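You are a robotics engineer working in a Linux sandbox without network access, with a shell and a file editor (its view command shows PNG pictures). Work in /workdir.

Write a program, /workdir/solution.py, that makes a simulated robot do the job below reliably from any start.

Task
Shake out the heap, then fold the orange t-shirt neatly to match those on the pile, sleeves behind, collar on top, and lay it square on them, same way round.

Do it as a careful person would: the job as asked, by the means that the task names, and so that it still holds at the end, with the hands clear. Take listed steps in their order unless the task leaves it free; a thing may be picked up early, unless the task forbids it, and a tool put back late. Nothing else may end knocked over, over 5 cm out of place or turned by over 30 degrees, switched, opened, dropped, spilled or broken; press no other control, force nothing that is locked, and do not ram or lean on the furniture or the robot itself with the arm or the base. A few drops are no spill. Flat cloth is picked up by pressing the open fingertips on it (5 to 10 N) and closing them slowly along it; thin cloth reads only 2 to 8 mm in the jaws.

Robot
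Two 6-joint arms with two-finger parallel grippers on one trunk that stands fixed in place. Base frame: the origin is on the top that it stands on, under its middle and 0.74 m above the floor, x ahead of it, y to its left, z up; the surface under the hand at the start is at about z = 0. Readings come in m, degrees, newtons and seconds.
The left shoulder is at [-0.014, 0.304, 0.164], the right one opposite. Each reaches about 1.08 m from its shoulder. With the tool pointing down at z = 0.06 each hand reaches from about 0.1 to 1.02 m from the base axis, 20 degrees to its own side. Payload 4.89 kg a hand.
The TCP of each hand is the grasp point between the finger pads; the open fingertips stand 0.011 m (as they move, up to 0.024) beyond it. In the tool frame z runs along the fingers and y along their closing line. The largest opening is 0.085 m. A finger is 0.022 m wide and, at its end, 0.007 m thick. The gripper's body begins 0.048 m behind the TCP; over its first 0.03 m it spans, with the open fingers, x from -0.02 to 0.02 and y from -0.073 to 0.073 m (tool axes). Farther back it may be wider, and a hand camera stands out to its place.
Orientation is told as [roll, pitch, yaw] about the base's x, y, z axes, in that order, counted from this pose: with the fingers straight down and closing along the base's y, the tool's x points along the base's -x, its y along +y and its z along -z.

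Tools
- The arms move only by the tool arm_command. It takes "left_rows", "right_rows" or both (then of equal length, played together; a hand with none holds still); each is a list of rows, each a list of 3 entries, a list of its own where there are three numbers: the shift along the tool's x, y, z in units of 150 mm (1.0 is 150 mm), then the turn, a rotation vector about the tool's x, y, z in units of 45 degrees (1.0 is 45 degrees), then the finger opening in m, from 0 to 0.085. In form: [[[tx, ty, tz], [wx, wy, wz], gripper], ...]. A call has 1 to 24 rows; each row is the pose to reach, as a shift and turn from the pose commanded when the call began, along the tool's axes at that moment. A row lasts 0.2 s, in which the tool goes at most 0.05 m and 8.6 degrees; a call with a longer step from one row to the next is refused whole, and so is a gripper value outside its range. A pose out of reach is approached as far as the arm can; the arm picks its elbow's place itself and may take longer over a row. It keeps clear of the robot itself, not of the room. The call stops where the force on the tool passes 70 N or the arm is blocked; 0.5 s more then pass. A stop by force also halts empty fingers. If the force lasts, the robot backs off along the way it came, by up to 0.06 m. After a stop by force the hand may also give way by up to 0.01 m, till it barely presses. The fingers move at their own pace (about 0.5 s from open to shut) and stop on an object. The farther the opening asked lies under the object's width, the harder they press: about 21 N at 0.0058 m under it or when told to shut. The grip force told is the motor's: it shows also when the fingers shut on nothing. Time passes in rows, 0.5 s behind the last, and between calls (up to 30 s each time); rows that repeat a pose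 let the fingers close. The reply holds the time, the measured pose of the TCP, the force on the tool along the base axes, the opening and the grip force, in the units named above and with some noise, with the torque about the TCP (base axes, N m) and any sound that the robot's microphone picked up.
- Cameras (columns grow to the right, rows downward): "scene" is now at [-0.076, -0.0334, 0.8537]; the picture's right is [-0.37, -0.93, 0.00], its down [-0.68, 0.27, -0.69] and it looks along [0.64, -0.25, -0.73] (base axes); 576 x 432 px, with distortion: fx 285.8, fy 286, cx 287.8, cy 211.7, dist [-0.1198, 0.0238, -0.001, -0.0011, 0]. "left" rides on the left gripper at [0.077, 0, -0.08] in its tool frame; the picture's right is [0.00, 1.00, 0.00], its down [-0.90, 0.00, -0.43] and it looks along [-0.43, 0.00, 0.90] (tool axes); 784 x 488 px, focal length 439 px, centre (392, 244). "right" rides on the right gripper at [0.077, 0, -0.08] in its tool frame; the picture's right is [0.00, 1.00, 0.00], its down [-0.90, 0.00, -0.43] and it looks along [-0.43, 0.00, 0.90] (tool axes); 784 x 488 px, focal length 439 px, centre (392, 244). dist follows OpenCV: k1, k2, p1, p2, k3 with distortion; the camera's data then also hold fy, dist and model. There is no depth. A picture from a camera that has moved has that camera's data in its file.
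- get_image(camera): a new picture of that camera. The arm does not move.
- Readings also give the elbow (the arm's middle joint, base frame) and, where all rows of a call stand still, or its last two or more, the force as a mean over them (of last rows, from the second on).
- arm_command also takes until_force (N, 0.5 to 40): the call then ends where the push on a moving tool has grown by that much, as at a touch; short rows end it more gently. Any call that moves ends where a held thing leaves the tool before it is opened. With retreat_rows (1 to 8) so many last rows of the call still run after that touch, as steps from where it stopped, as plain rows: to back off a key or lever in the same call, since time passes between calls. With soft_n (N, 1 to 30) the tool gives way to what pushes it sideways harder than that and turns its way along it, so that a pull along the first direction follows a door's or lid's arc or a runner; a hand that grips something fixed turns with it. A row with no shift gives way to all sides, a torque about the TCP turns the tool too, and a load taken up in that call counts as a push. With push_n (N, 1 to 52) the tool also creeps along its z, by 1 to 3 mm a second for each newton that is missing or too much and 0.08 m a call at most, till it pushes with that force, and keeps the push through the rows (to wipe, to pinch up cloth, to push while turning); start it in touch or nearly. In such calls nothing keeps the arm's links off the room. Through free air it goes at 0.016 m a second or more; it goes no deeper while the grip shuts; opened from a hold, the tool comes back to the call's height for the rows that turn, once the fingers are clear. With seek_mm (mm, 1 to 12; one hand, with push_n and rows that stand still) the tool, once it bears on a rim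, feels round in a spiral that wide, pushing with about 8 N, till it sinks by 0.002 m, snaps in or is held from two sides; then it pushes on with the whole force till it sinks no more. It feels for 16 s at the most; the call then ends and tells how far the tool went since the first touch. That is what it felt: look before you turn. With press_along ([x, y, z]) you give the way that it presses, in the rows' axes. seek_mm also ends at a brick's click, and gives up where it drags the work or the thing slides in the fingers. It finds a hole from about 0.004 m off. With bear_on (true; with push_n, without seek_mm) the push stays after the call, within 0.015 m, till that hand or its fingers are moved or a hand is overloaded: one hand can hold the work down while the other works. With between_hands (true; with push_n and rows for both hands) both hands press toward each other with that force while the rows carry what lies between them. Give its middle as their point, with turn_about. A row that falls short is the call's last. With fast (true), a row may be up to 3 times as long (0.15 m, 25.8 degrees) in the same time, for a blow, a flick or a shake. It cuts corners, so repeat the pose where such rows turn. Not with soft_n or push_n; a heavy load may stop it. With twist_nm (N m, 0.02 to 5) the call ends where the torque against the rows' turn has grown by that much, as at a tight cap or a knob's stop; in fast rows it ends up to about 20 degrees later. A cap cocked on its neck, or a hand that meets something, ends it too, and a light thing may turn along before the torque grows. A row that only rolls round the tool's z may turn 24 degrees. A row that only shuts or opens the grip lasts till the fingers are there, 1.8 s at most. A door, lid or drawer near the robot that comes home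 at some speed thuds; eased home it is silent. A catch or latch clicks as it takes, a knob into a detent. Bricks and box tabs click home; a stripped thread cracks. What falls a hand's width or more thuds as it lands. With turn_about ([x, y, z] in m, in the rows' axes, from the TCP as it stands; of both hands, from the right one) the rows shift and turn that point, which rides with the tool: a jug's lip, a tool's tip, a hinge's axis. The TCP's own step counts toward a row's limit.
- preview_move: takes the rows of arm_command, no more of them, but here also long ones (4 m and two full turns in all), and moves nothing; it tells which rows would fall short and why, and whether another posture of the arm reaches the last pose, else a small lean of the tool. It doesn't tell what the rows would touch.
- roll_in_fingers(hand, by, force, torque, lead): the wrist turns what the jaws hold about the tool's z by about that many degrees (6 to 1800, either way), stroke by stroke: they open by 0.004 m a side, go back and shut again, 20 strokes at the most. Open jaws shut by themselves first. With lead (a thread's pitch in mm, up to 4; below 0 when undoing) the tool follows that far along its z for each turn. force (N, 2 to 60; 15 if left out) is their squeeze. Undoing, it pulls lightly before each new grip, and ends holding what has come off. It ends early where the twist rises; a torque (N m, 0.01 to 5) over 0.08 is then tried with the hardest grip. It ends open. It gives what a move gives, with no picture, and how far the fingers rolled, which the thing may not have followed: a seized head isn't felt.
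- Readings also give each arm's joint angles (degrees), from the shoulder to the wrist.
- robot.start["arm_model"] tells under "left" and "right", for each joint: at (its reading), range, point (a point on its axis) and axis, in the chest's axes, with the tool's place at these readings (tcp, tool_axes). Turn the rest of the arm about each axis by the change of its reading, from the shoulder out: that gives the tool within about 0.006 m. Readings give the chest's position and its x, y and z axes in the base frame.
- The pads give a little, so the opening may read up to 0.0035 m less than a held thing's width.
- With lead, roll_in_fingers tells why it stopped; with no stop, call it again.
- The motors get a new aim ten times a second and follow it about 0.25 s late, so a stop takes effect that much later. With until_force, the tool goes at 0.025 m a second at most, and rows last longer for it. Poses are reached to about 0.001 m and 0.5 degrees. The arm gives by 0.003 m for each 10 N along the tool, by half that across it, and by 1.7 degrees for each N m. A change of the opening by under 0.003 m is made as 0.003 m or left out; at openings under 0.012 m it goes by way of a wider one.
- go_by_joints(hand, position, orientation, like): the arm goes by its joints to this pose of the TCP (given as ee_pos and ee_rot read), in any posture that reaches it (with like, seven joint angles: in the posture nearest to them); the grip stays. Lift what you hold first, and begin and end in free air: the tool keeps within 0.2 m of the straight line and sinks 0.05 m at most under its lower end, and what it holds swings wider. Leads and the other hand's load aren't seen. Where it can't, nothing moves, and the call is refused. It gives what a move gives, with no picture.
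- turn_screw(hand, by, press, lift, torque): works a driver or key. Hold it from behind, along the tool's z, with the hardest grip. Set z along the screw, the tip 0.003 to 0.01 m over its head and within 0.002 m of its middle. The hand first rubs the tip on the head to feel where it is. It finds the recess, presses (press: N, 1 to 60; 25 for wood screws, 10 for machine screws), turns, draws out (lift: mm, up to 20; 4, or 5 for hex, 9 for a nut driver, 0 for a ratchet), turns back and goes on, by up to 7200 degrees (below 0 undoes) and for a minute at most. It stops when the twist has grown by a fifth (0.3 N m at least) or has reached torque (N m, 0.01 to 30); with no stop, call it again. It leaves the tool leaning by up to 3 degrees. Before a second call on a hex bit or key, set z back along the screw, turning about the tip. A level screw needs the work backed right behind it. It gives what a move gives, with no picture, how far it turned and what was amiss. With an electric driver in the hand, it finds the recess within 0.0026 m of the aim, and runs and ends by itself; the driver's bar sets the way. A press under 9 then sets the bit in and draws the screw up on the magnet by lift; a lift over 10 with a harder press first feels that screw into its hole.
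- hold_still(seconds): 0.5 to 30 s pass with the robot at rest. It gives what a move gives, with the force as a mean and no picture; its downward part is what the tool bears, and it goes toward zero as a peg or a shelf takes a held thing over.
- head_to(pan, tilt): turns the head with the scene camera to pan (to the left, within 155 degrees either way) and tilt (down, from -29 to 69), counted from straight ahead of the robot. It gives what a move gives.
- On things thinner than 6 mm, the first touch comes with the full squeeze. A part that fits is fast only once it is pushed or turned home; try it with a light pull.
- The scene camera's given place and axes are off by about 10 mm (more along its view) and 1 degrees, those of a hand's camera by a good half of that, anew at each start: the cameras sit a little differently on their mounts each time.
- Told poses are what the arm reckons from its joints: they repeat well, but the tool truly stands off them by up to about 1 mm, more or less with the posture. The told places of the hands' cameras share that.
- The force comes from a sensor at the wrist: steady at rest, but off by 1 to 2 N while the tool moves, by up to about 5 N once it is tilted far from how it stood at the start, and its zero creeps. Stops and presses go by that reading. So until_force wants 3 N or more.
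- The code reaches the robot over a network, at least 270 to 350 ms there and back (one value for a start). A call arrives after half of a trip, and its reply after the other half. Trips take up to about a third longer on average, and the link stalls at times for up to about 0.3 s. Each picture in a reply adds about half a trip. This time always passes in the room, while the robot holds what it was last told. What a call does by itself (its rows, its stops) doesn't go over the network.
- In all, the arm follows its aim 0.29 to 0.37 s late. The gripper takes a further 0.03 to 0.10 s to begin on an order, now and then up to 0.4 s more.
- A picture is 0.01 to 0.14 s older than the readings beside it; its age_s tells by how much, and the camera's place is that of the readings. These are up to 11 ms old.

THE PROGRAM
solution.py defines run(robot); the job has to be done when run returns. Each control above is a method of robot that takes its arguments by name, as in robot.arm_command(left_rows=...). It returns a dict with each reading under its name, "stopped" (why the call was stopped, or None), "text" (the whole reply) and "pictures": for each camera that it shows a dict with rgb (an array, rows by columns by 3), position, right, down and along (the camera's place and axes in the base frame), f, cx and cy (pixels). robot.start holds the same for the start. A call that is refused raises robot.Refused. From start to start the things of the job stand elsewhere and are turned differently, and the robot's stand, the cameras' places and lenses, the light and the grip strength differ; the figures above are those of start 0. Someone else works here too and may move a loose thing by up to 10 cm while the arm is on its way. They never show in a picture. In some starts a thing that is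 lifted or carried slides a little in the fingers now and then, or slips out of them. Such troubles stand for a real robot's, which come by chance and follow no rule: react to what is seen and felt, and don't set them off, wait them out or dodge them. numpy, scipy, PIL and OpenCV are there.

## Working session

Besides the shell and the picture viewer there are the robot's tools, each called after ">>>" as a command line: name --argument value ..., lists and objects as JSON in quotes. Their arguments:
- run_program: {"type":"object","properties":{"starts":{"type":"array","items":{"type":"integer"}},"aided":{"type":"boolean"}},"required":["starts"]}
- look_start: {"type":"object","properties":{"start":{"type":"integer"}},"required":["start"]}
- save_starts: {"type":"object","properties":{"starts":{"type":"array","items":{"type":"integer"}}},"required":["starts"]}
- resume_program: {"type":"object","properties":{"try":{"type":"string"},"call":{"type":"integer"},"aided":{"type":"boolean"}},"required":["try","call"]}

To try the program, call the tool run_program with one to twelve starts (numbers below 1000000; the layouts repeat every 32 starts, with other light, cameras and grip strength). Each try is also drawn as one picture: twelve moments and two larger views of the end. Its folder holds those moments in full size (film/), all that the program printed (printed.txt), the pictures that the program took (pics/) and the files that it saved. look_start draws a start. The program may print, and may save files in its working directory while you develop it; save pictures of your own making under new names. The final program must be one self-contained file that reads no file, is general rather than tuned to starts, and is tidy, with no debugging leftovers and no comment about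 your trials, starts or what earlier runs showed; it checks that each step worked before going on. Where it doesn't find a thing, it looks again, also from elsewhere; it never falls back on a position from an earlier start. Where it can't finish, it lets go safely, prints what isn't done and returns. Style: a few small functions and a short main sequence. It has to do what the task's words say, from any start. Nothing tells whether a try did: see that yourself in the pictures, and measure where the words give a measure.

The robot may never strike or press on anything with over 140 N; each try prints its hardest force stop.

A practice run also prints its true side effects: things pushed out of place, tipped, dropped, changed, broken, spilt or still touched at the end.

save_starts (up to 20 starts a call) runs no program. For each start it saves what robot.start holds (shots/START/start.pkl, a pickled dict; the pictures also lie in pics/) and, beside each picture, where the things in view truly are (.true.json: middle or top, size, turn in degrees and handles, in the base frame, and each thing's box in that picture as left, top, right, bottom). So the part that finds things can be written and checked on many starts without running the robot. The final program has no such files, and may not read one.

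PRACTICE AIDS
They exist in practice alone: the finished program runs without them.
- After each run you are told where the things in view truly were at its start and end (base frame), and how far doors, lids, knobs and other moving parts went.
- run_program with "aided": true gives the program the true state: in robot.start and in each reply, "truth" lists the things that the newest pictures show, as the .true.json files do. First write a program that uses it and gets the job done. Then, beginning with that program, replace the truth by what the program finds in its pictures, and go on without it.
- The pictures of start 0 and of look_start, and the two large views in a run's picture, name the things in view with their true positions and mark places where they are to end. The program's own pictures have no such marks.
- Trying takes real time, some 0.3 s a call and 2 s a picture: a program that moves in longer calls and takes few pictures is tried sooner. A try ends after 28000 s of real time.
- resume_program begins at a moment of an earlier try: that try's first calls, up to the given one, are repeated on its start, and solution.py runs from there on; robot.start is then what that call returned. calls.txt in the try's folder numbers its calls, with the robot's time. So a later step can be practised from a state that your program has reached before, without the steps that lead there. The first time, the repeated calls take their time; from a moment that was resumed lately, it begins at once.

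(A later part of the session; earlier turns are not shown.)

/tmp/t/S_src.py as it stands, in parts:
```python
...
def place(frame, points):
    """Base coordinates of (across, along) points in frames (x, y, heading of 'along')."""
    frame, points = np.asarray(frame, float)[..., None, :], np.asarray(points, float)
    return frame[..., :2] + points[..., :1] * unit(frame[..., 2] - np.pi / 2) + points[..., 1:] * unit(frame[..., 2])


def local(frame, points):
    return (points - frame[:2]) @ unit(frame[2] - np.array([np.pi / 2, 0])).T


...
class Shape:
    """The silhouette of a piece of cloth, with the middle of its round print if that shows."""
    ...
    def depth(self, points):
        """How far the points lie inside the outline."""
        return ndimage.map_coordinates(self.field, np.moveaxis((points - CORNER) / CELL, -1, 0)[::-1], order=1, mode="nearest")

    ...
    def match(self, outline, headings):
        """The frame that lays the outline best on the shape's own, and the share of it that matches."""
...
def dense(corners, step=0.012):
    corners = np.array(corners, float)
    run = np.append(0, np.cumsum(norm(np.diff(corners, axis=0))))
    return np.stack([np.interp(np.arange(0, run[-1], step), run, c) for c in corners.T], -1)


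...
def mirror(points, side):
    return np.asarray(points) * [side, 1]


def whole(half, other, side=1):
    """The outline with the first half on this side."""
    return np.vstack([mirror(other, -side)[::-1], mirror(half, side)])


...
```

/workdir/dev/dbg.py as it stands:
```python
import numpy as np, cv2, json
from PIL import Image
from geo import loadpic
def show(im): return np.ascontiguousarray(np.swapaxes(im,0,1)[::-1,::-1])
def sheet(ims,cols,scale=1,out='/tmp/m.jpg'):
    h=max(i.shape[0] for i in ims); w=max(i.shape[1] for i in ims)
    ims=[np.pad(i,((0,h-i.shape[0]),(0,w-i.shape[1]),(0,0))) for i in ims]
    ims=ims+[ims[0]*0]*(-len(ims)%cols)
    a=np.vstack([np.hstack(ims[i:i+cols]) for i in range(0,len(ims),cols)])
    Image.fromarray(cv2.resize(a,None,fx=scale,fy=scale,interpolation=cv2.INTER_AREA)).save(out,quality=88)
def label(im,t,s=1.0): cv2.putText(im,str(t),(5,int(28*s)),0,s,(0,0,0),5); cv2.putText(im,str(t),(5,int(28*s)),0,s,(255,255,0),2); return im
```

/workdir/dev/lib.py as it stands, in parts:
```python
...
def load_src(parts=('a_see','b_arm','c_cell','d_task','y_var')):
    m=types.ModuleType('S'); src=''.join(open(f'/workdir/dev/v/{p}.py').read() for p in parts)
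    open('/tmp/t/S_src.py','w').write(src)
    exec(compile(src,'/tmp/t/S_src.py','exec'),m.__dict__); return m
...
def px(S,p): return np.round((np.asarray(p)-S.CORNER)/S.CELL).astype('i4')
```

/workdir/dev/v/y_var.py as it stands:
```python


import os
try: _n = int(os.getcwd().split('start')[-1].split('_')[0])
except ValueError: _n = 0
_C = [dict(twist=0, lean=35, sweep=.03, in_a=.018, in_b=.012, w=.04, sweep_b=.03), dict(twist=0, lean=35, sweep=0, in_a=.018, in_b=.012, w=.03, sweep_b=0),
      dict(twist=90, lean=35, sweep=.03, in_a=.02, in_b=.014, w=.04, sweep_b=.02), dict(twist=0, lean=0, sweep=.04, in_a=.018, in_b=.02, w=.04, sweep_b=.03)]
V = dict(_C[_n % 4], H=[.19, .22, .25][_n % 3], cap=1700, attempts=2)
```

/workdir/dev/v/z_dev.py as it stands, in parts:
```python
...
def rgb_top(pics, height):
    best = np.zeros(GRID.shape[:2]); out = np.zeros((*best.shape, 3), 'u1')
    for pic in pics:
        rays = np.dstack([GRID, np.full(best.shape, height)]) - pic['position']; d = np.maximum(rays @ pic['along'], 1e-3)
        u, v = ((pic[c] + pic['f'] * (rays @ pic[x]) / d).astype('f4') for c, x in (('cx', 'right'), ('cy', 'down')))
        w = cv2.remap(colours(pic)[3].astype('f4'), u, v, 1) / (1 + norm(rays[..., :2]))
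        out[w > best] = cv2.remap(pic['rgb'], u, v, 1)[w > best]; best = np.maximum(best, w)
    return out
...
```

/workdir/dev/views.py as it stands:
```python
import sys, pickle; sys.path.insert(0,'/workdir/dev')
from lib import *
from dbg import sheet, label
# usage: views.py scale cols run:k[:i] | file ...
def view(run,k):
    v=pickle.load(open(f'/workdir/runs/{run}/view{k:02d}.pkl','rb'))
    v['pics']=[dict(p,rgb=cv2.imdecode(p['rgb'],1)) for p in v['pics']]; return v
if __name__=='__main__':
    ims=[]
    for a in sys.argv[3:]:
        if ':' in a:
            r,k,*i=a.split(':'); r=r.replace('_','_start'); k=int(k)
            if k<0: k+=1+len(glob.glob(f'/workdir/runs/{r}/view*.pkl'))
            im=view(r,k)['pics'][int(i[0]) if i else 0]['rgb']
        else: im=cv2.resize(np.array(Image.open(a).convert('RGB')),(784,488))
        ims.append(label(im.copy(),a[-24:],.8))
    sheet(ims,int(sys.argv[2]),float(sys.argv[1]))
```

View /tmp/m.jpg

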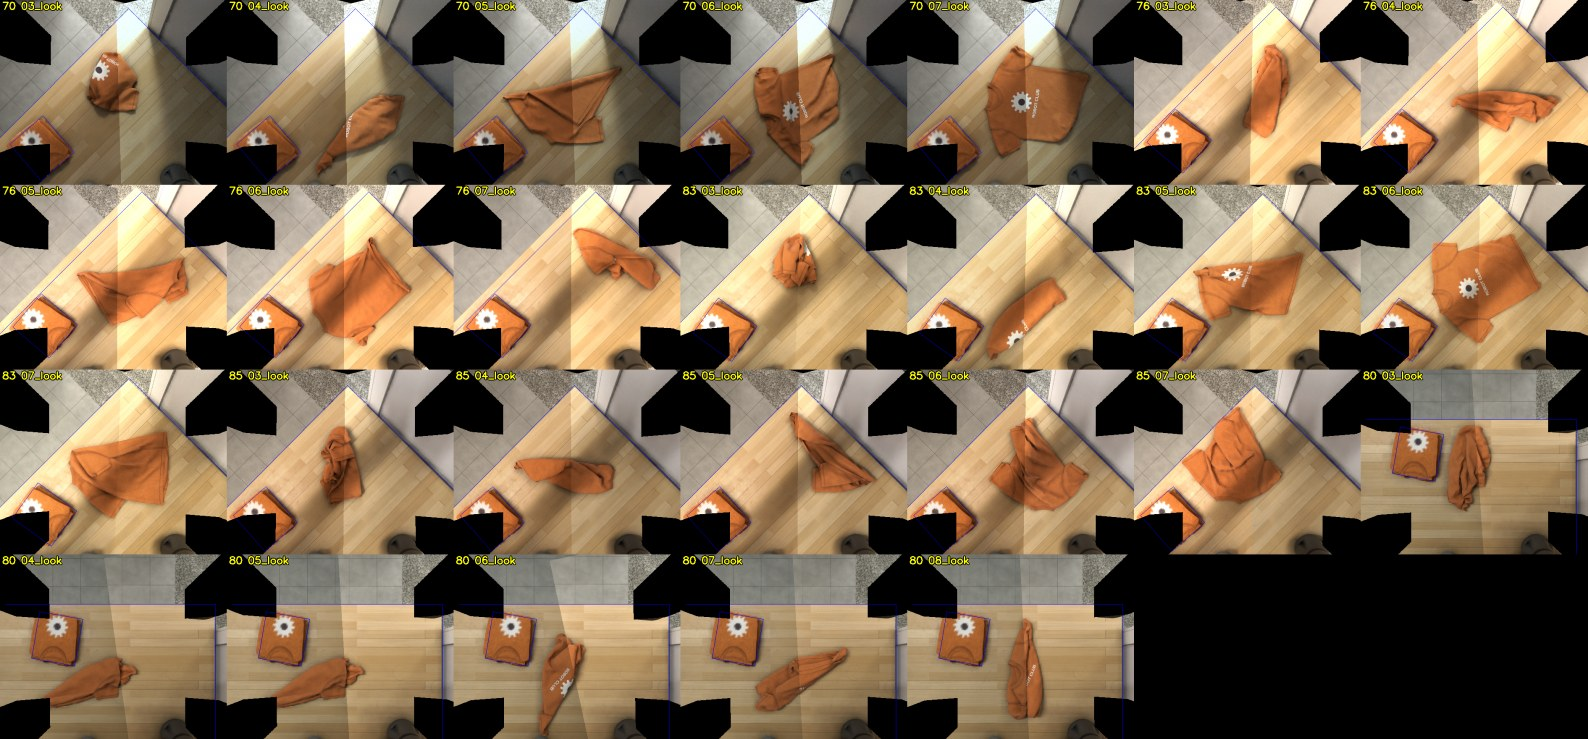

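```bash
cd /workdir; cat > dev/strips.py <<'EOF'
import sys; sys.path.insert(0,'/workdir/dev')
from views import *
S=load_src(); np.set_printoptions(precision=3,suppress=True,linewidth=200)
def shape(v):
    m=np.unpackbits(v['mask'])[:850*700].reshape(850,700)>0; s=S.Shape(m,np.zeros_like(m)); s.emblem=v['emblem']; return s
if __name__=='__main__':
  for a in sys.argv[1:]:
    r,k=a.split(':'); s=shape(view(r.replace('_','_start'),int(k)))
    o=S.whole(S.FOLDED_SIDE,S.FOLDED_SIDE) if s.area<.12 else S.whole(S.OPEN_SIDE,S.FOLDED_SIDE,1)
    sh,f=s.match(o,np.radians(np.arange(0,360,5)))
    if s.area>.12 and sh<.8: sh,f=s.match(S.whole(S.OPEN_SIDE,S.FOLDED_SIDE,-1),np.radians(np.arange(0,360,5)))
    p=S.local(f,s.points); e=np.array([np.percentile(p[abs(p[:,1]-b)<.01,0],[0,100]) for b in (.03,.15,.25,.35,.44)])
    top=p[p[:,1]>p[:,1].max()-.012]
    print(a,round(sh,2),'edges',e.T[0],e.T[1],'w',np.diff(e).ravel(),'len',p[:,1].min().round(3),p[:,1].max().round(3),'neck',top[:,0].min().round(3),top[:,0].max().round(3))
EOF
python3 dev/strips.py 007_41:3 007_41:4 009_66:3 009_66:4 009_67:3 009_67:4 009_68:3 009_68:4 009_74:3 009_74:4
cat > /tmp/r1.py <<'EOF'
import sys; sys.path.insert(0,'/workdir/dev')
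from strips import *
from dbg import *
HEMU=S.dense([(-.182,.22),(-.182,0),(.182,0),(.182,.22)])
half=S.dense([(0.222, 0.28), (0.28, 0.38), (0.16, 0.455), (0.058, 0.498)]); TOP=S.whole(half,half)[::-1]; TOP=np.vstack([half,S.mirror(half,-1)[::-1]])
T={'L':S.mirror(S.OPEN_SIDE,-1),'R':S.OPEN_SIDE,'H':HEMU,'T':TOP}
ims=[]
for f in sorted(glob.glob('/workdir/runs/009_start[78][0356]/view*.pkl')):
    v=view(f.split('/')[-2],int(f[-6:-4]))
    if v['mask'] is None or len(v['pics'])<2: continue
    s=shape(v)
    if s.area<.068 or s.area>.187: continue
    im=rgb_top(S,v['pics'],.006); txt=f'{f.split("start")[1][:2]}:{f[-6:-4]} {s.area:.2f}'; t2=''
    for (n,o),col in zip(T.items(),[(255,0,0),(0,0,255),(0,200,0),(255,0,255)]):
        sh,fr=s.match(o,np.radians(np.arange(0,360,5))); d=abs(s.depth(S.place(fr,o))); loose=np.mean(np.exp(-(d/.02)**2))
        t2+=f'{n}{sh*100:.0f}/{loose*100:.0f} '
        if loose>.68: cv2.polylines(im,[px(S,S.place(fr,o))],False,col,2)
    c=px(S,s.centre); im=np.pad(im,((200,200),(200,200),(0,0)))[c[1]:c[1]+400,c[0]:c[0]+400]; im=np.ascontiguousarray(np.swapaxes(im,0,1)[::-1,::-1])
    cv2.putText(im,t2,(2,390),0,.62,(255,255,0),2); ims.append(label(im,txt,.8))
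sheet(ims,5,.72)
EOF
python3 /tmp/r1.py
```

```text
007_41:3 0.97 edges [-0.108 -0.104 -0.108 -0.106 -0.108] [0.179 0.182 0.182 0.259 0.197] w [0.287 0.286 0.29  0.365 0.305] len 0.001 0.493 neck -0.066 0.08
007_41:4 0.97 edges [-0.107 -0.103 -0.105 -0.103 -0.104] [0.106 0.105 0.104 0.099 0.099] w [0.213 0.208 0.209 0.202 0.203] len 0.0 0.491 neck -0.066 0.083
009_66:3 0.93 edges [-0.107 -0.107 -0.108 -0.108 -0.109] [0.177 0.183 0.187 0.268 0.202] w [0.284 0.29  0.295 0.375 0.311] len -0.0 0.497 neck -0.06 0.083
009_66:4 0.94 edges [-0.103 -0.106 -0.105 -0.104 -0.105] [0.098 0.1   0.101 0.102 0.106] w [0.202 0.205 0.206 0.207 0.211] len -0.011 0.486 neck -0.103 -0.007
009_67:3 0.97 edges [-0.11  -0.111 -0.109 -0.107 -0.11 ] [0.183 0.185 0.185 0.261 0.2  ] w [0.293 0.295 0.295 0.368 0.31 ] len -0.001 0.493 neck -0.065 0.084
009_67:4 0.88 edges [-0.094 -0.1   -0.101 -0.101 -0.098] [0.107 0.102 0.104 0.102 0.099] w [0.202 0.202 0.205 0.203 0.197] len -0.009 0.485 neck -0.095 0.097
009_68:3 0.93 edges [-0.183 -0.187 -0.186 -0.265 -0.193] [0.109 0.109 0.11  0.107 0.108] w [0.292 0.296 0.296 0.372 0.301] len 0.002 0.49 neck -0.087 0.048
009_68:4 0.91 edges [-0.107 -0.107 -0.109 -0.106 -0.101] [0.109 0.107 0.109 0.105 0.107] w [0.216 0.214 0.219 0.211 0.209] len -0.002 0.485 neck -0.084 0.049
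009_74:3 0.97 edges [-0.108 -0.107 -0.108 -0.108 -0.11 ] [0.177 0.183 0.187 0.264 0.199] w [0.285 0.29  0.296 0.372 0.308] len -0.002 0.495 neck -0.062 0.085
009_74:4 0.94 edges [-0.107 -0.102 -0.105 -0.104 -0.104] [0.107 0.105 0.103 0.103 0.098] w [0.214 0.207 0.208 0.207 0.202] len -0.001 0.493 neck -0.058 0.093
```

View /tmp/m.jpg

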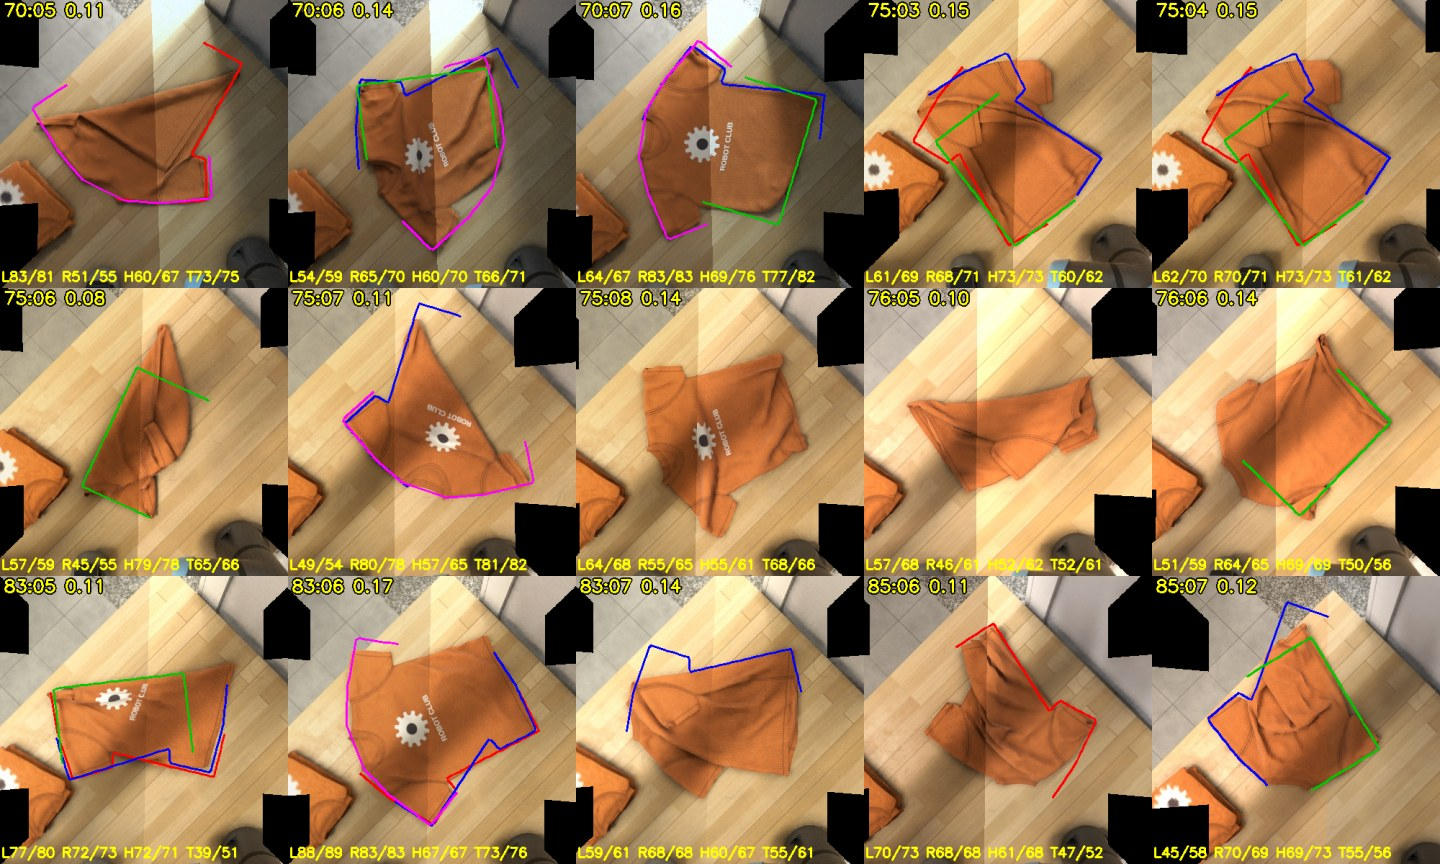

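```bash
cd /workdir; cat build.sh; wc -l dev/v/*.py; cat dev/v/a_see.py
```

```text
#!/bin/sh
cd /workdir/dev/v; cat a_see.py b_arm.py c_cell.py d_task.py y_var.py z_dev.py > /workdir/solution.py
  222 dev/v/a_see.py
  211 dev/v/b_arm.py
  216 dev/v/c_cell.py
  261 dev/v/d_task.py
    8 dev/v/y_var.py
   81 dev/v/z_dev.py
  999 total
"""Shakes out a t-shirt, folds it like those on the pile and lays it on them."""
import itertools

import cv2
import numpy as np
from scipy import ndimage, optimize
from scipy.spatial.transform import Rotation

HANDS, BOTH, RIGHT = ("left", "right"), [0, 1], [1]
UP, RISE = np.eye(3)[2], np.eye(6)[2]
OPEN = 0.085


class Trouble(Exception):
    """A step did not work."""


def unit(angle):
    return np.stack([np.cos(angle), np.sin(angle)], -1)


def heading(v):
    return np.arctan2(v[..., 1], v[..., 0])


def norm(v):
    return np.linalg.norm(v, axis=-1)


def wrap(angle):
    return (angle + np.pi) % (2 * np.pi) - np.pi


def place(frame, points):
    """Base coordinates of (across, along) points in frames (x, y, heading of 'along')."""
    frame, points = np.asarray(frame, float)[..., None, :], np.asarray(points, float)
    return frame[..., :2] + points[..., :1] * unit(frame[..., 2] - np.pi / 2) + points[..., 1:] * unit(frame[..., 2])


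def local(frame, points):
    return (points - frame[:2]) @ unit(frame[2] - np.array([np.pi / 2, 0])).T


# ---------------------------------------------------------------- pictures

CELL = 0.002
CORNER = np.array([-0.3, -1.0])
FINGER = np.array([(165, 315), (262, 315), (262, 410), (235, 488), (10, 488)])
GRID = np.stack(np.meshgrid(np.arange(700), np.arange(850)), -1) * CELL + CORNER


def sample(image, points):
    cells = np.clip(np.round((points - CORNER) / CELL).astype(int), 0, np.array(image.shape[::-1]) - 1)
    return image[cells[..., 1], cells[..., 0]]


def corrected(pic, fix):
    axes = np.array([pic["right"], pic["down"], pic["along"]])
    right, down, along = Rotation.from_rotvec(fix[3:]).as_matrix() @ axes
    return dict(pic, position=pic["position"] + fix[:3] @ axes, right=right, down=down, along=along)


def on_table(pic, pixels):
    rays = (pixels - [pic["cx"], pic["cy"]]) / pic["f"] @ np.array([pic["right"], pic["down"]]) + pic["along"]
    return (pic["position"] - rays * pic["position"][2] / rays[:, 2:])[:, :2]


def tints(pic):
    """Per pixel: how red, how yellow and how bright it is."""
    log = np.log(cv2.GaussianBlur(pic["rgb"].astype("f4"), (0, 0), 1.0) + 4)
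    return np.dstack([log[..., 0] - log[..., 1], log[..., 0] - log[..., 2], log[..., 0]])


def colour_cast(pics):
    """The camera's tint, read off its grey fingers."""
    return np.min([np.median(tints(pic)[400:470, np.r_[110:160, 625:675]], axis=(0, 1)) for pic in pics], axis=0) * [1, 1, 0]


def colours(pic):
    """Masks of a hand camera's picture: orange cloth, wood, white, and what the fingers leave free."""
    red, yellow, bright = (tints(pic) - pic["cast"]).transpose(2, 0, 1)
    free = cv2.fillPoly(np.ones(red.shape, "u1"), [FINGER, FINGER * [-1, 1] + [783, 0]], 0) > 0
    warm = free & (yellow > 0.17) & (bright > 3.5)
    cloth = warm & (yellow > 0.55) & np.where(bright > 5.53, yellow - red > 0.42, red > 0.44 - np.exp(bright) / 1800)
    return cloth, warm & ~cloth, free & ~warm & (bright > 4.3), free


def calibrate(pics):
    """How each hand camera sits on its mount, from the table's grain in pictures taken by turns."""
    sift, marks, pairs = cv2.SIFT_create(1500, contrastThreshold=0.005), [], []
    for pic in pics:
        wood = cv2.erode(colours(pic)[1].astype("u1"), np.ones((9, 9)))
        keys, codes = sift.detectAndCompute(cv2.GaussianBlur(pic["rgb"][..., 1], (0, 0), 1.0), wood)
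        marks.append((np.array([key.pt for key in keys]), codes))
    for i, j in itertools.combinations([k for k, mark in enumerate(marks) if len(mark[0]) > 4], 2):
        near = norm(on_table(pics[i], marks[i][0])[:, None] - on_table(pics[j], marks[j][0])) < 0.04
        found = cv2.BFMatcher().knnMatch(marks[i][1], marks[j][1], 2, near.astype("u1"))
        good = [m[0] for m in found if len(m) == 2 and m[0].distance < min(0.7 * m[1].distance, 220)]
        pairs.append((i, j, marks[i][0][[m.queryIdx for m in good]], marks[j][0][[m.trainIdx for m in good]]))

    def misfit(x):
        fixed = [corrected(pic, x.reshape(2, 6)[k % 2]) for k, pic in enumerate(pics)]
        return np.concatenate([(on_table(fixed[i], a) - on_table(fixed[j], b)).ravel() for i, j, a, b in pairs] + [0.1 * x])
    x = np.zeros(12)
    for scale in (0.004, 0.001):
        x = optimize.least_squares(misfit, x, loss="cauchy", f_scale=scale).x
    return x.reshape(2, 6)


def from_above(pics, height):
    """The masks on a level plane, each place taken from the picture that sees it best."""
    best, masks = np.zeros(GRID.shape[:2]), np.zeros((*GRID.shape[:2], 4), bool)
    for pic in pics:
        rays = np.dstack([GRID, np.full(best.shape, height)]) - pic["position"]
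        depth = np.maximum(rays @ pic["along"], 1e-3)
        u, v = ((pic[c] + pic["f"] * (rays @ pic[axis]) / depth).astype("f4") for c, axis in (("cx", "right"), ("cy", "down")))
        seen = cv2.remap(np.dstack(colours(pic)).astype("f4"), u, v, cv2.INTER_LINEAR) > 0.5
        worth = seen[..., 3] * np.where(seen[..., :3].any(-1), 1, 0.3) / (1 + norm(rays[..., :2]))
        masks[worth > best] = seen[worth > best]
        best = np.maximum(best, worth)
    cloth, wood, white, seen = masks.transpose(2, 0, 1)
    disc = cv2.getStructuringElement(cv2.MORPH_ELLIPSE, (51, 51))
    cloth = ndimage.binary_opening(cloth, iterations=2)
    white = white & ndimage.binary_fill_holes(cv2.morphologyEx(cloth.astype("u1"), cv2.MORPH_CLOSE, disc))
    return ndimage.binary_fill_holes(ndimage.binary_closing(cloth | white, iterations=2)), wood, white, seen


def parts(mask, least=0.004):
    labels, _ = ndimage.label(ndimage.binary_opening(mask, iterations=2))
    areas = np.bincount(labels.ravel()) * CELL ** 2
    return [labels == k for k in np.argsort(-areas) if k and areas[k] > least]


def find_table(cloth, wood, seen):
    """A frame on the table's far right corner, with 'along' pointing over the far edge."""
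    tops = parts(ndimage.binary_opening(ndimage.binary_closing(cloth | wood, iterations=3), iterations=6), 0.1)
    if not tops:
        raise Trouble("the table is not in view")
    rim = GRID[tops[0] & ~ndimage.binary_erosion(tops[0]) & ndimage.binary_erosion(seen, iterations=10)]

    def edge(angle):
        reach = rim @ unit(angle)
        counts, bins = np.histogram(reach, np.arange(GRID[tops[0]].mean(0) @ unit(angle) + 0.1, 1.5, 0.002))
        counts = np.convolve(counts, [1, 2, 3, 2, 1], "same")
        return counts.max(), bins[counts.argmax()] + 0.001
    angle = max(np.radians(np.arange(-25, 65, 0.5)), key=lambda a: edge(a)[0] + edge(a - np.pi / 2)[0])
    return np.array([*(edge(angle)[1] * unit(angle) + edge(angle - np.pi / 2)[1] * unit(angle - np.pi / 2)), angle])


class Shape:
    """The silhouette of a piece of cloth, with the middle of its round print if that shows."""

    def __init__(self, mask, white):
        self.points, self.area = GRID[mask], mask.sum() * CELL ** 2
        self.centre = self.points.mean(0)
        self.field = CELL * (ndimage.distance_transform_edt(mask) - ndimage.distance_transform_edt(~mask))
        self.hull = cv2.convexHull(self.points.astype("f4"))[:, 0].astype(float)
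        prints = parts(ndimage.binary_fill_holes(ndimage.binary_closing(white & mask, iterations=3)), 0.002)
        self.emblem = GRID[prints[0]].mean(0) if prints else None

    def depth(self, points):
        """How far the points lie inside the outline."""
        return ndimage.map_coordinates(self.field, np.moveaxis((points - CORNER) / CELL, -1, 0)[::-1], order=1, mode="nearest")

    def inset(self, point, depth):
        """The place nearest to the point that lies this far inside the outline."""
        inner = self.points[sample(self.field, self.points) >= min(depth, self.field.max())]
        return inner[norm(inner - point).argmin()]

    def ends(self):
        gaps = norm(self.hull[:, None] - self.hull)
        return self.hull[list(np.unravel_index(gaps.argmax(), gaps.shape))]

    def rectangle(self, near):
        """The frame and size of the rectangle that the shape fills best, headed about as given."""
        def bounds(angle):
            return np.percentile(local(np.array([0, 0, angle]), self.points[::3]), [1, 99], axis=0)
        angle = min(near + np.radians(np.arange(-45, 45)), key=lambda a: np.ptp(bounds(a), axis=0).prod())
        return np.array([*place([0, 0, angle], [bounds(angle).mean(0)])[0], angle]), np.ptp(bounds(angle), axis=0) / 0.98

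    def match(self, outline, headings):
        """The frame that lays the outline best on the shape's own, and the share of it that matches."""
        spots = self.centre + np.stack(np.meshgrid(*[np.arange(-0.15, 0.151, 0.015)] * 2), -1).reshape(-1, 2)
        frames = np.vstack([np.c_[spots - place([0, 0, angle], [outline.mean(0) / [2, 1]]), np.full(len(spots), angle)] for angle in headings])
        normals = np.gradient(outline, axis=0)[:, ::-1] * [1, -1]
        normals *= (0.018 * np.sign(normals[:, 0] @ outline[:, 0]) / norm(normals))[:, None]
        inner, outer = (sample(self.field, place(frames, outline + k * normals)) for k in (-1, 1))
        frame = frames[((inner > 0) & (outer < 0)).sum(1).argmax()]
        for scale in (0.02, 0.005):
            frame = optimize.least_squares(lambda f: self.depth(place(f, outline)), frame, loss="cauchy", f_scale=scale).x
        return np.mean(abs(self.depth(place(frame, outline))) < 0.012), frame


# ---------------------------------------------------------------- the shirt's pattern

def dense(corners, step=0.012):
    corners = np.array(corners, float)
    run = np.append(0, np.cumsum(norm(np.diff(corners, axis=0))))
    return np.stack([np.interp(np.arange(0, run[-1], step), run, c) for c in corners.T], -1)


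def filled(points):
    """Places spread over the area that the points span."""
    hull = cv2.convexHull(np.array(points, "f4"))[:, 0]
    rim = dense([*hull, hull[0]], 0.09)
    return np.vstack([hull, rim, (rim[::2] + rim.mean(0)) / 2, rim.mean(0)])


FOLD, LENGTH, EMBLEM = 0.1075, 0.49, np.array([0.0, 0.322])
OPEN_SIDE = dense([(0.06, 0), (0.182, 0), (0.182, 0.29), (0.222, 0.28), (0.28, 0.38), (0.16, 0.455), (0.058, 0.498)])
FOLDED_SIDE = dense([(0.03, 0), (FOLD, 0), (FOLD, 0.475), (0.058, 0.498)])
CUFF, HEM = np.array([0.255, 0.368]), np.array([0.167, 0.016])
FOLD_GRIPS, PACKET = np.array([(0.128, 0.455), (0.12, 0.014)]), np.array([2 * FOLD, LENGTH / 2])


def mirror(points, side):
    return np.asarray(points) * [side, 1]


def whole(half, other, side=1):
    """The outline with the first half on this side."""
    return np.vstack([mirror(other, -side)[::-1], mirror(half, side)])
```

```bash
cd /workdir; cat dev/v/b_arm.py
```

```text
# ---------------------------------------------------------------- the arms' reach
# A pose is the fingertips' x, y, z, the yaw, and the wrist's lean toward x and y (degrees).
# A stance is the left and the right hand's pose, and a path is a row of stances.

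SHOULDERS = np.array([[0.06, 0.42, 0.164], [0.06, -0.42, 0.164]])
REST = np.array([[0.4, 0.34, 0.42, 45, 0, 0], [0.45, -0.3, 0.42, -45, 0, 0]])
MAST = np.array([-0.05, 0.0])
DOWN = np.diag([-1.0, 1.0, -1.0])
TIP = 0.0245
RADII = np.array([0.012, 0.042, 0.033, 0.045, 0.055, 0.055, 0.055, 0.045, 0.045, 0.045, 0.06, 0.065, 0.055, 0.055, 0.07])
SHY = RADII + np.array([0.0] * 11 + [0.05, 0.04, 0.035, 0.035])
LEANS = np.vstack([[0, 0], *[size * unit(np.arange(8) * np.pi / 4) for size in (14, 28, 42)]])
PILE_TOP = 0.041
STEPS = 3


def tool_axes(poses):
    flat = np.reshape(poses, (-1, np.shape(poses)[-1]))
    lean = Rotation.from_rotvec(np.c_[-flat[:, 5], flat[:, 4], 0 * flat[:, 4]], degrees=True).as_matrix()
    yaw = Rotation.from_rotvec(flat[:, 3:4] * UP, degrees=True).as_matrix()
    return (lean @ yaw @ DOWN).reshape(*np.shape(poses)[:-1], 3, 3)


def leaned(poses, leans):
    """The poses with a lean added, given across and along the fingers' closing line."""
    ahead = unit(np.radians(poses[..., 3]))
    added = leans[..., :1] * ahead + leans[..., 1:] * ahead[..., ::-1] * [-1, 1]
    return poses + np.concatenate([0 * added, 0 * added, added], -1)


def arm_balls(hand, poses):
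    """The middles of balls that cover the arm, and the room that its joints have left."""
    axes, shoulder, side = tool_axes(poses), SHOULDERS[hand], 2 * hand - 1
    tip, z = poses[..., :3], axes[..., 2]
    wrist = tip - (TIP + 0.242) * z
    radius = norm((wrist - shoulder)[..., :2])
    swing = heading(wrist - shoulder) - side * np.arcsin(np.minimum(0.134 / radius, 1))
    across = np.stack([-np.sin(swing), np.cos(swing), 0 * swing], -1)
    link = np.cross(z, across)
    knuckle = wrist - 0.1 * link / norm(link)[..., None]
    forearm = knuckle - side * 0.134 * across
    span = norm(forearm - shoulder)[..., None]
    line, rise = (forearm - shoulder) / span, (span ** 2 + 0.425 ** 2 - 0.392 ** 2) / (2 * span)
    elbow = shoulder + rise * line + np.sqrt(np.maximum(0.425 ** 2 - rise ** 2, 0)) * np.cross(line, across)
    balls = [tip - 0.012 * z, tip - 0.09 * z, tip + axes @ [0.077, 0, -0.11], tip - 0.17 * z, wrist, knuckle]
    balls += [forearm + share * (elbow - forearm) for share in np.linspace(0, 1, 5)]
    balls += [elbow + share * (shoulder - elbow) + side * 0.137 * across for share in np.linspace(0, 1, 4)]
    roll = np.radians(poses[..., 3]) - swing
    roll += wrap(heading(-np.einsum("...i,...ij", link, axes)) - roll)
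    limits = [0.81 - span[..., 0], span[..., 0] - 0.2, radius - 0.19, 0.1 * (3.03 - abs(roll)), 0.002 * (55 - norm(poses[..., 4:]))]
    own = norm(np.stack(balls[:5], -2) - balls[-1][..., None, :]) - [0.11, 0.16, 0.105, 0.17, 0.22]
    return np.stack(balls, -2), np.concatenate([np.stack(limits, -1), own], -1)


def arms_gaps(left, right):
    pairs = ((left, right), (right, left))
    return np.concatenate([(norm(a[..., :7, None, :] - b[..., None, :, :]) - SHY - SHY[:7, None]).min(-1) for a, b in pairs], -1)


def shortfall(gaps):
    return 100 * np.maximum(0.008 - gaps.min(-1), 0)


class Room:
    """What is known of the table, the wall with its bins at the table's end, and the pile."""

    def __init__(self):
        self.table = self.pile = self.pile_size = None
        self.random = np.random.default_rng(0)

    def off_pile(self, points):
        excess = abs(local(self.pile, points)) - self.pile_size / 2
        return norm(np.maximum(excess, 0)) + np.minimum(excess.max(-1), 0)

    def ground(self, points):
        return PILE_TOP * (self.off_pile(points) < 0.01)

    def free(self, points):
        """How much bare table there is around the points."""
        gaps = [-local(self.table, points).max(-1), self.off_pile(points) - 0.015, norm(points - MAST) - 0.07, points[..., 0] + 0.03]
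        return np.min(gaps + [norm(points - shoulder[:2]) - 0.1 for shoulder in SHOULDERS], axis=0)

    def clearance(self, hand, poses):
        """The arm's balls, and the room that they and its joints have left."""
        balls, slack = arm_balls(hand, poses)
        flat, height = balls[..., :2], balls[..., 2]
        gaps = np.minimum(norm(flat - MAST) - 0.06, norm(flat - SHOULDERS[1 - hand, :2]) - 0.17)
        gaps[..., 1:] = np.minimum(gaps, height)[..., 1:]
        if self.table is not None:
            wall = (self.table[:2] - flat) @ unit(self.table[2] - np.pi / 2) + 0.01
            bins = np.stack([wall - 0.11, abs(height - 0.46) - 0.1], -1)
            gaps = np.min([gaps, wall, norm(np.maximum(bins, 0)) + np.minimum(bins.max(-1), 0)], axis=0)
        if self.pile is not None:
            pile = np.hypot(np.maximum(self.off_pile(flat[..., :3, :]), 0), np.maximum(height[..., :3] - PILE_TOP + 0.02, 0))
            gaps[..., :3] = np.minimum(gaps[..., :3], pile)
        return balls, np.concatenate([gaps - RADII, slack], -1)

    def gaps(self, stances):
        (left, left_gaps), (right, right_gaps) = (self.clearance(hand, stances[..., hand, :]) for hand in BOTH)
        return np.concatenate([left_gaps, right_gaps, arms_gaps(left, right)], -1)

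    def ease(self, wished, give, tied):
        """Bends a path as little as it takes to keep the arms clear; gives it, its cost and its narrowest gap."""
        count, nudges = len(wished), np.tile([1e-4] * 3 + [0.02] * 3, 2)
        units = np.eye(12).reshape(12, 1, 2, 6) * give
        basis = leaned(wished + (units[:, :, :1] if tied else units) * [1, 1, 1, 0, 0, 0], units[..., 4:]) - wished
        basis = basis.reshape(12, count, 12)
        finer = np.maximum(1 - abs(np.arange(2 * count - 1)[:, None] / 2 - np.arange(count)), 0)

        def bent(x):
            return wished.reshape(count, 12) + np.einsum("nk,knd->nd", x.reshape(count, 12), basis)

        def cost(x):
            tried = finer @ bent(x) + np.eye(13, 12, -1)[:, None] * nudges
            strain = (np.minimum(self.gaps(tried.reshape(13, -1, 2, 6)) - 0.012, 0) ** 2).sum(-1) / 0.01 ** 2
            slope = np.einsum("nd,knd->nk", finer.T @ (strain[1:] - strain[0]).T / nudges, basis)
            steps = np.diff(x.reshape(count, 12), axis=0, prepend=0, append=0)
            return strain[0].sum() + 0.05 * x @ x + 0.5 * (steps ** 2).sum(), (slope - np.diff(steps, axis=0)).ravel() + 0.1 * x
        best = optimize.minimize(cost, np.zeros(give.size), jac=True, bounds=[(-4, 4)] * give.size, options={"maxfun": 70, "ftol": 1e-3})
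        path = bent(best.x).reshape(count, 2, 6)
        return path, best.fun, self.gaps(divided(path, 0.03, 8)).min()

    def rough(self, hand, poses):
        """For rows of key poses, a pinch first: the cost of each row at its best leans, and the arm's balls."""
        balls, gaps = self.clearance(hand, poses)
        costs = shortfall(gaps)
        for key in range(poses.shape[1]):
            tight, leans = np.nonzero(costs[:, key])[0], LEANS if key else LEANS[abs(LEANS[:, 1]) < 1]
            if len(tight):
                tried, gaps = self.clearance(hand, leaned(poses[tight, key, None], leans))
                cost = shortfall(gaps) + 0.3 * (norm(leans) / 45) ** 2
                balls[tight, key], costs[tight, key] = tried[np.arange(len(tight)), cost.argmin(1)], cost.min(1)
        return costs.sum(1), balls

    def rate(self, tracks):
        """Rough costs and key stances for each way that the hands can share these tracks of one or two grips."""
        grips, arms = tracks.shape[2], {}
        for hand, grip, flip in itertools.product(BOTH[2 - grips:], range(grips), (0, 180)):
            poses = tracks[:, :, grip].copy()
            roll = poses[..., 3] + flip - np.degrees(heading(poses[..., :2] - SHOULDERS[hand, :2])) + 20 * (2 * hand - 1)
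            poses[..., 3] += flip - 360 * np.round(roll.mean(1) / 360)[:, None]
            arms[hand, grip, flip] = poses, *self.rough(hand, poses)
        if grips == 1:
            ways = [(cost, np.stack([0 * poses + REST[0], poses], 2)) for poses, cost, _ in arms.values()]
        else:
            pairs = [(arms[0, g, a], arms[1, 1 - g, b]) for g, a, b in itertools.product((0, 1), (0, 180), (0, 180))]
            ways = [(a[1] + b[1] + 0.5 * shortfall(arms_gaps(a[2], b[2])).sum(1), np.stack([a[0], b[0]], 2)) for a, b in pairs]
        costs, stances = map(np.array, zip(*ways))
        return costs + (np.ptp(tracks[:, :, 0, 3], axis=1) / 90) ** 3, stances

    def plan(self, tracks, extra=0):
        """The easiest of these tracks: its number, and its path from over the pinch on, with STEPS stances to each key."""
        costs, ways = self.rate(tracks)
        extra, options = extra + 0 * costs, []
        for way in zip(*np.unravel_index(np.argsort(costs + extra, axis=None)[:8], costs.shape)):
            keys = np.vstack([ways[way][:1] + 0.13 * RISE, ways[way]])
            wished = np.vstack([*(np.linspace(a, b, STEPS, endpoint=False) for a, b in zip(keys, keys[1:])), keys[-1:]])
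            give = freedom(wished, 0.12)
            give[STEPS] *= [0, 0, 0, 0, 1, 0]
            path, cost, gap = self.ease(wished, give, tracks.shape[2] == 2)
            options.append((cost / 10 - 200 * min(gap, 0) + extra[way], gap, way[1], path))
            if cost < 6 and gap > 0:
                break
        _, gap, number, path = min(options, key=lambda option: option[0])
        if gap < -0.012:
            raise Trouble("the arms cannot make that move")
        return number, path

    def choose(self, footprint, tracks):
        """Frames on the table where this footprint has room and the tracks that go with it are easy, and their costs."""
        footprint = filled(footprint)
        frames = np.c_[place(self.table, self.random.uniform(-0.8, 0, (30000, 2))), self.random.uniform(-np.pi, np.pi, 30000)]
        for count in (300, 120, 80):
            cramped = 100 * np.maximum(0.025 - self.free(place(frames, footprint)).min(1), 0)
            kept = np.argsort(cramped + self.random.uniform(0, 1.5, len(frames)) * (count > 200))[:count]
            now, *later = (self.rate(track)[0].min(0) for track in tracks(frames[kept]))
            costs = cramped[kept] + sum(later)
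            order = np.argsort(costs + now)[:6]
            best = frames[kept][order]
            frames = np.vstack([best, *(best + self.random.normal(0, [0.02, 0.02, 0.1], (count // 5, 6, 3)))])
        return best, costs[order]


def freedom(path, share):
    """How far each number of a path may readily give: the place by a share of its height, and the lean."""
    return np.minimum(path[..., 2:3], 0.4) * [share, share, share / 2, 0, 0, 0] + [0, 0, 0, 0, 20, 20]


def track(frames, spots, twist=90):
    """Poses from frames (track, key) and spots (key, grip: across, along, height, lean across, lean along)."""
    spots = np.array(spots, float)
    frames = np.broadcast_to(frames, (len(frames), len(spots), 3))
    yaw = np.degrees(np.unwrap(frames[..., 2:], axis=1)) + twist
    columns = [place(frames, spots[..., :2]), spots[..., 2:3], yaw[..., None], place(frames * [0, 0, 1], spots[..., 3:])]
    return np.concatenate([np.broadcast_to(c, (len(frames), *spots.shape[:2], c.shape[-1])) for c in columns], -1)


def between(a, b, share=0.5):
    return a + share * np.concatenate([(b - a)[..., :2], wrap(b - a)[..., 2:]], -1)


def divided(stances, shift, turn):
    """The path through these stances in steps of at most this shift and turn."""
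    legs = [stances[:1]]
    for a, b in zip(stances, stances[1:]):
        lean = norm((b - a)[:, 4:])
        count = max((lean + abs(b - a)[:, 3]).max() / turn, (norm((b - a)[:, :3]) + TIP * np.radians(lean)).max() / shift)
        legs.append(np.linspace(a, b, int(count) + 2)[1:])
    return np.vstack(legs)
```

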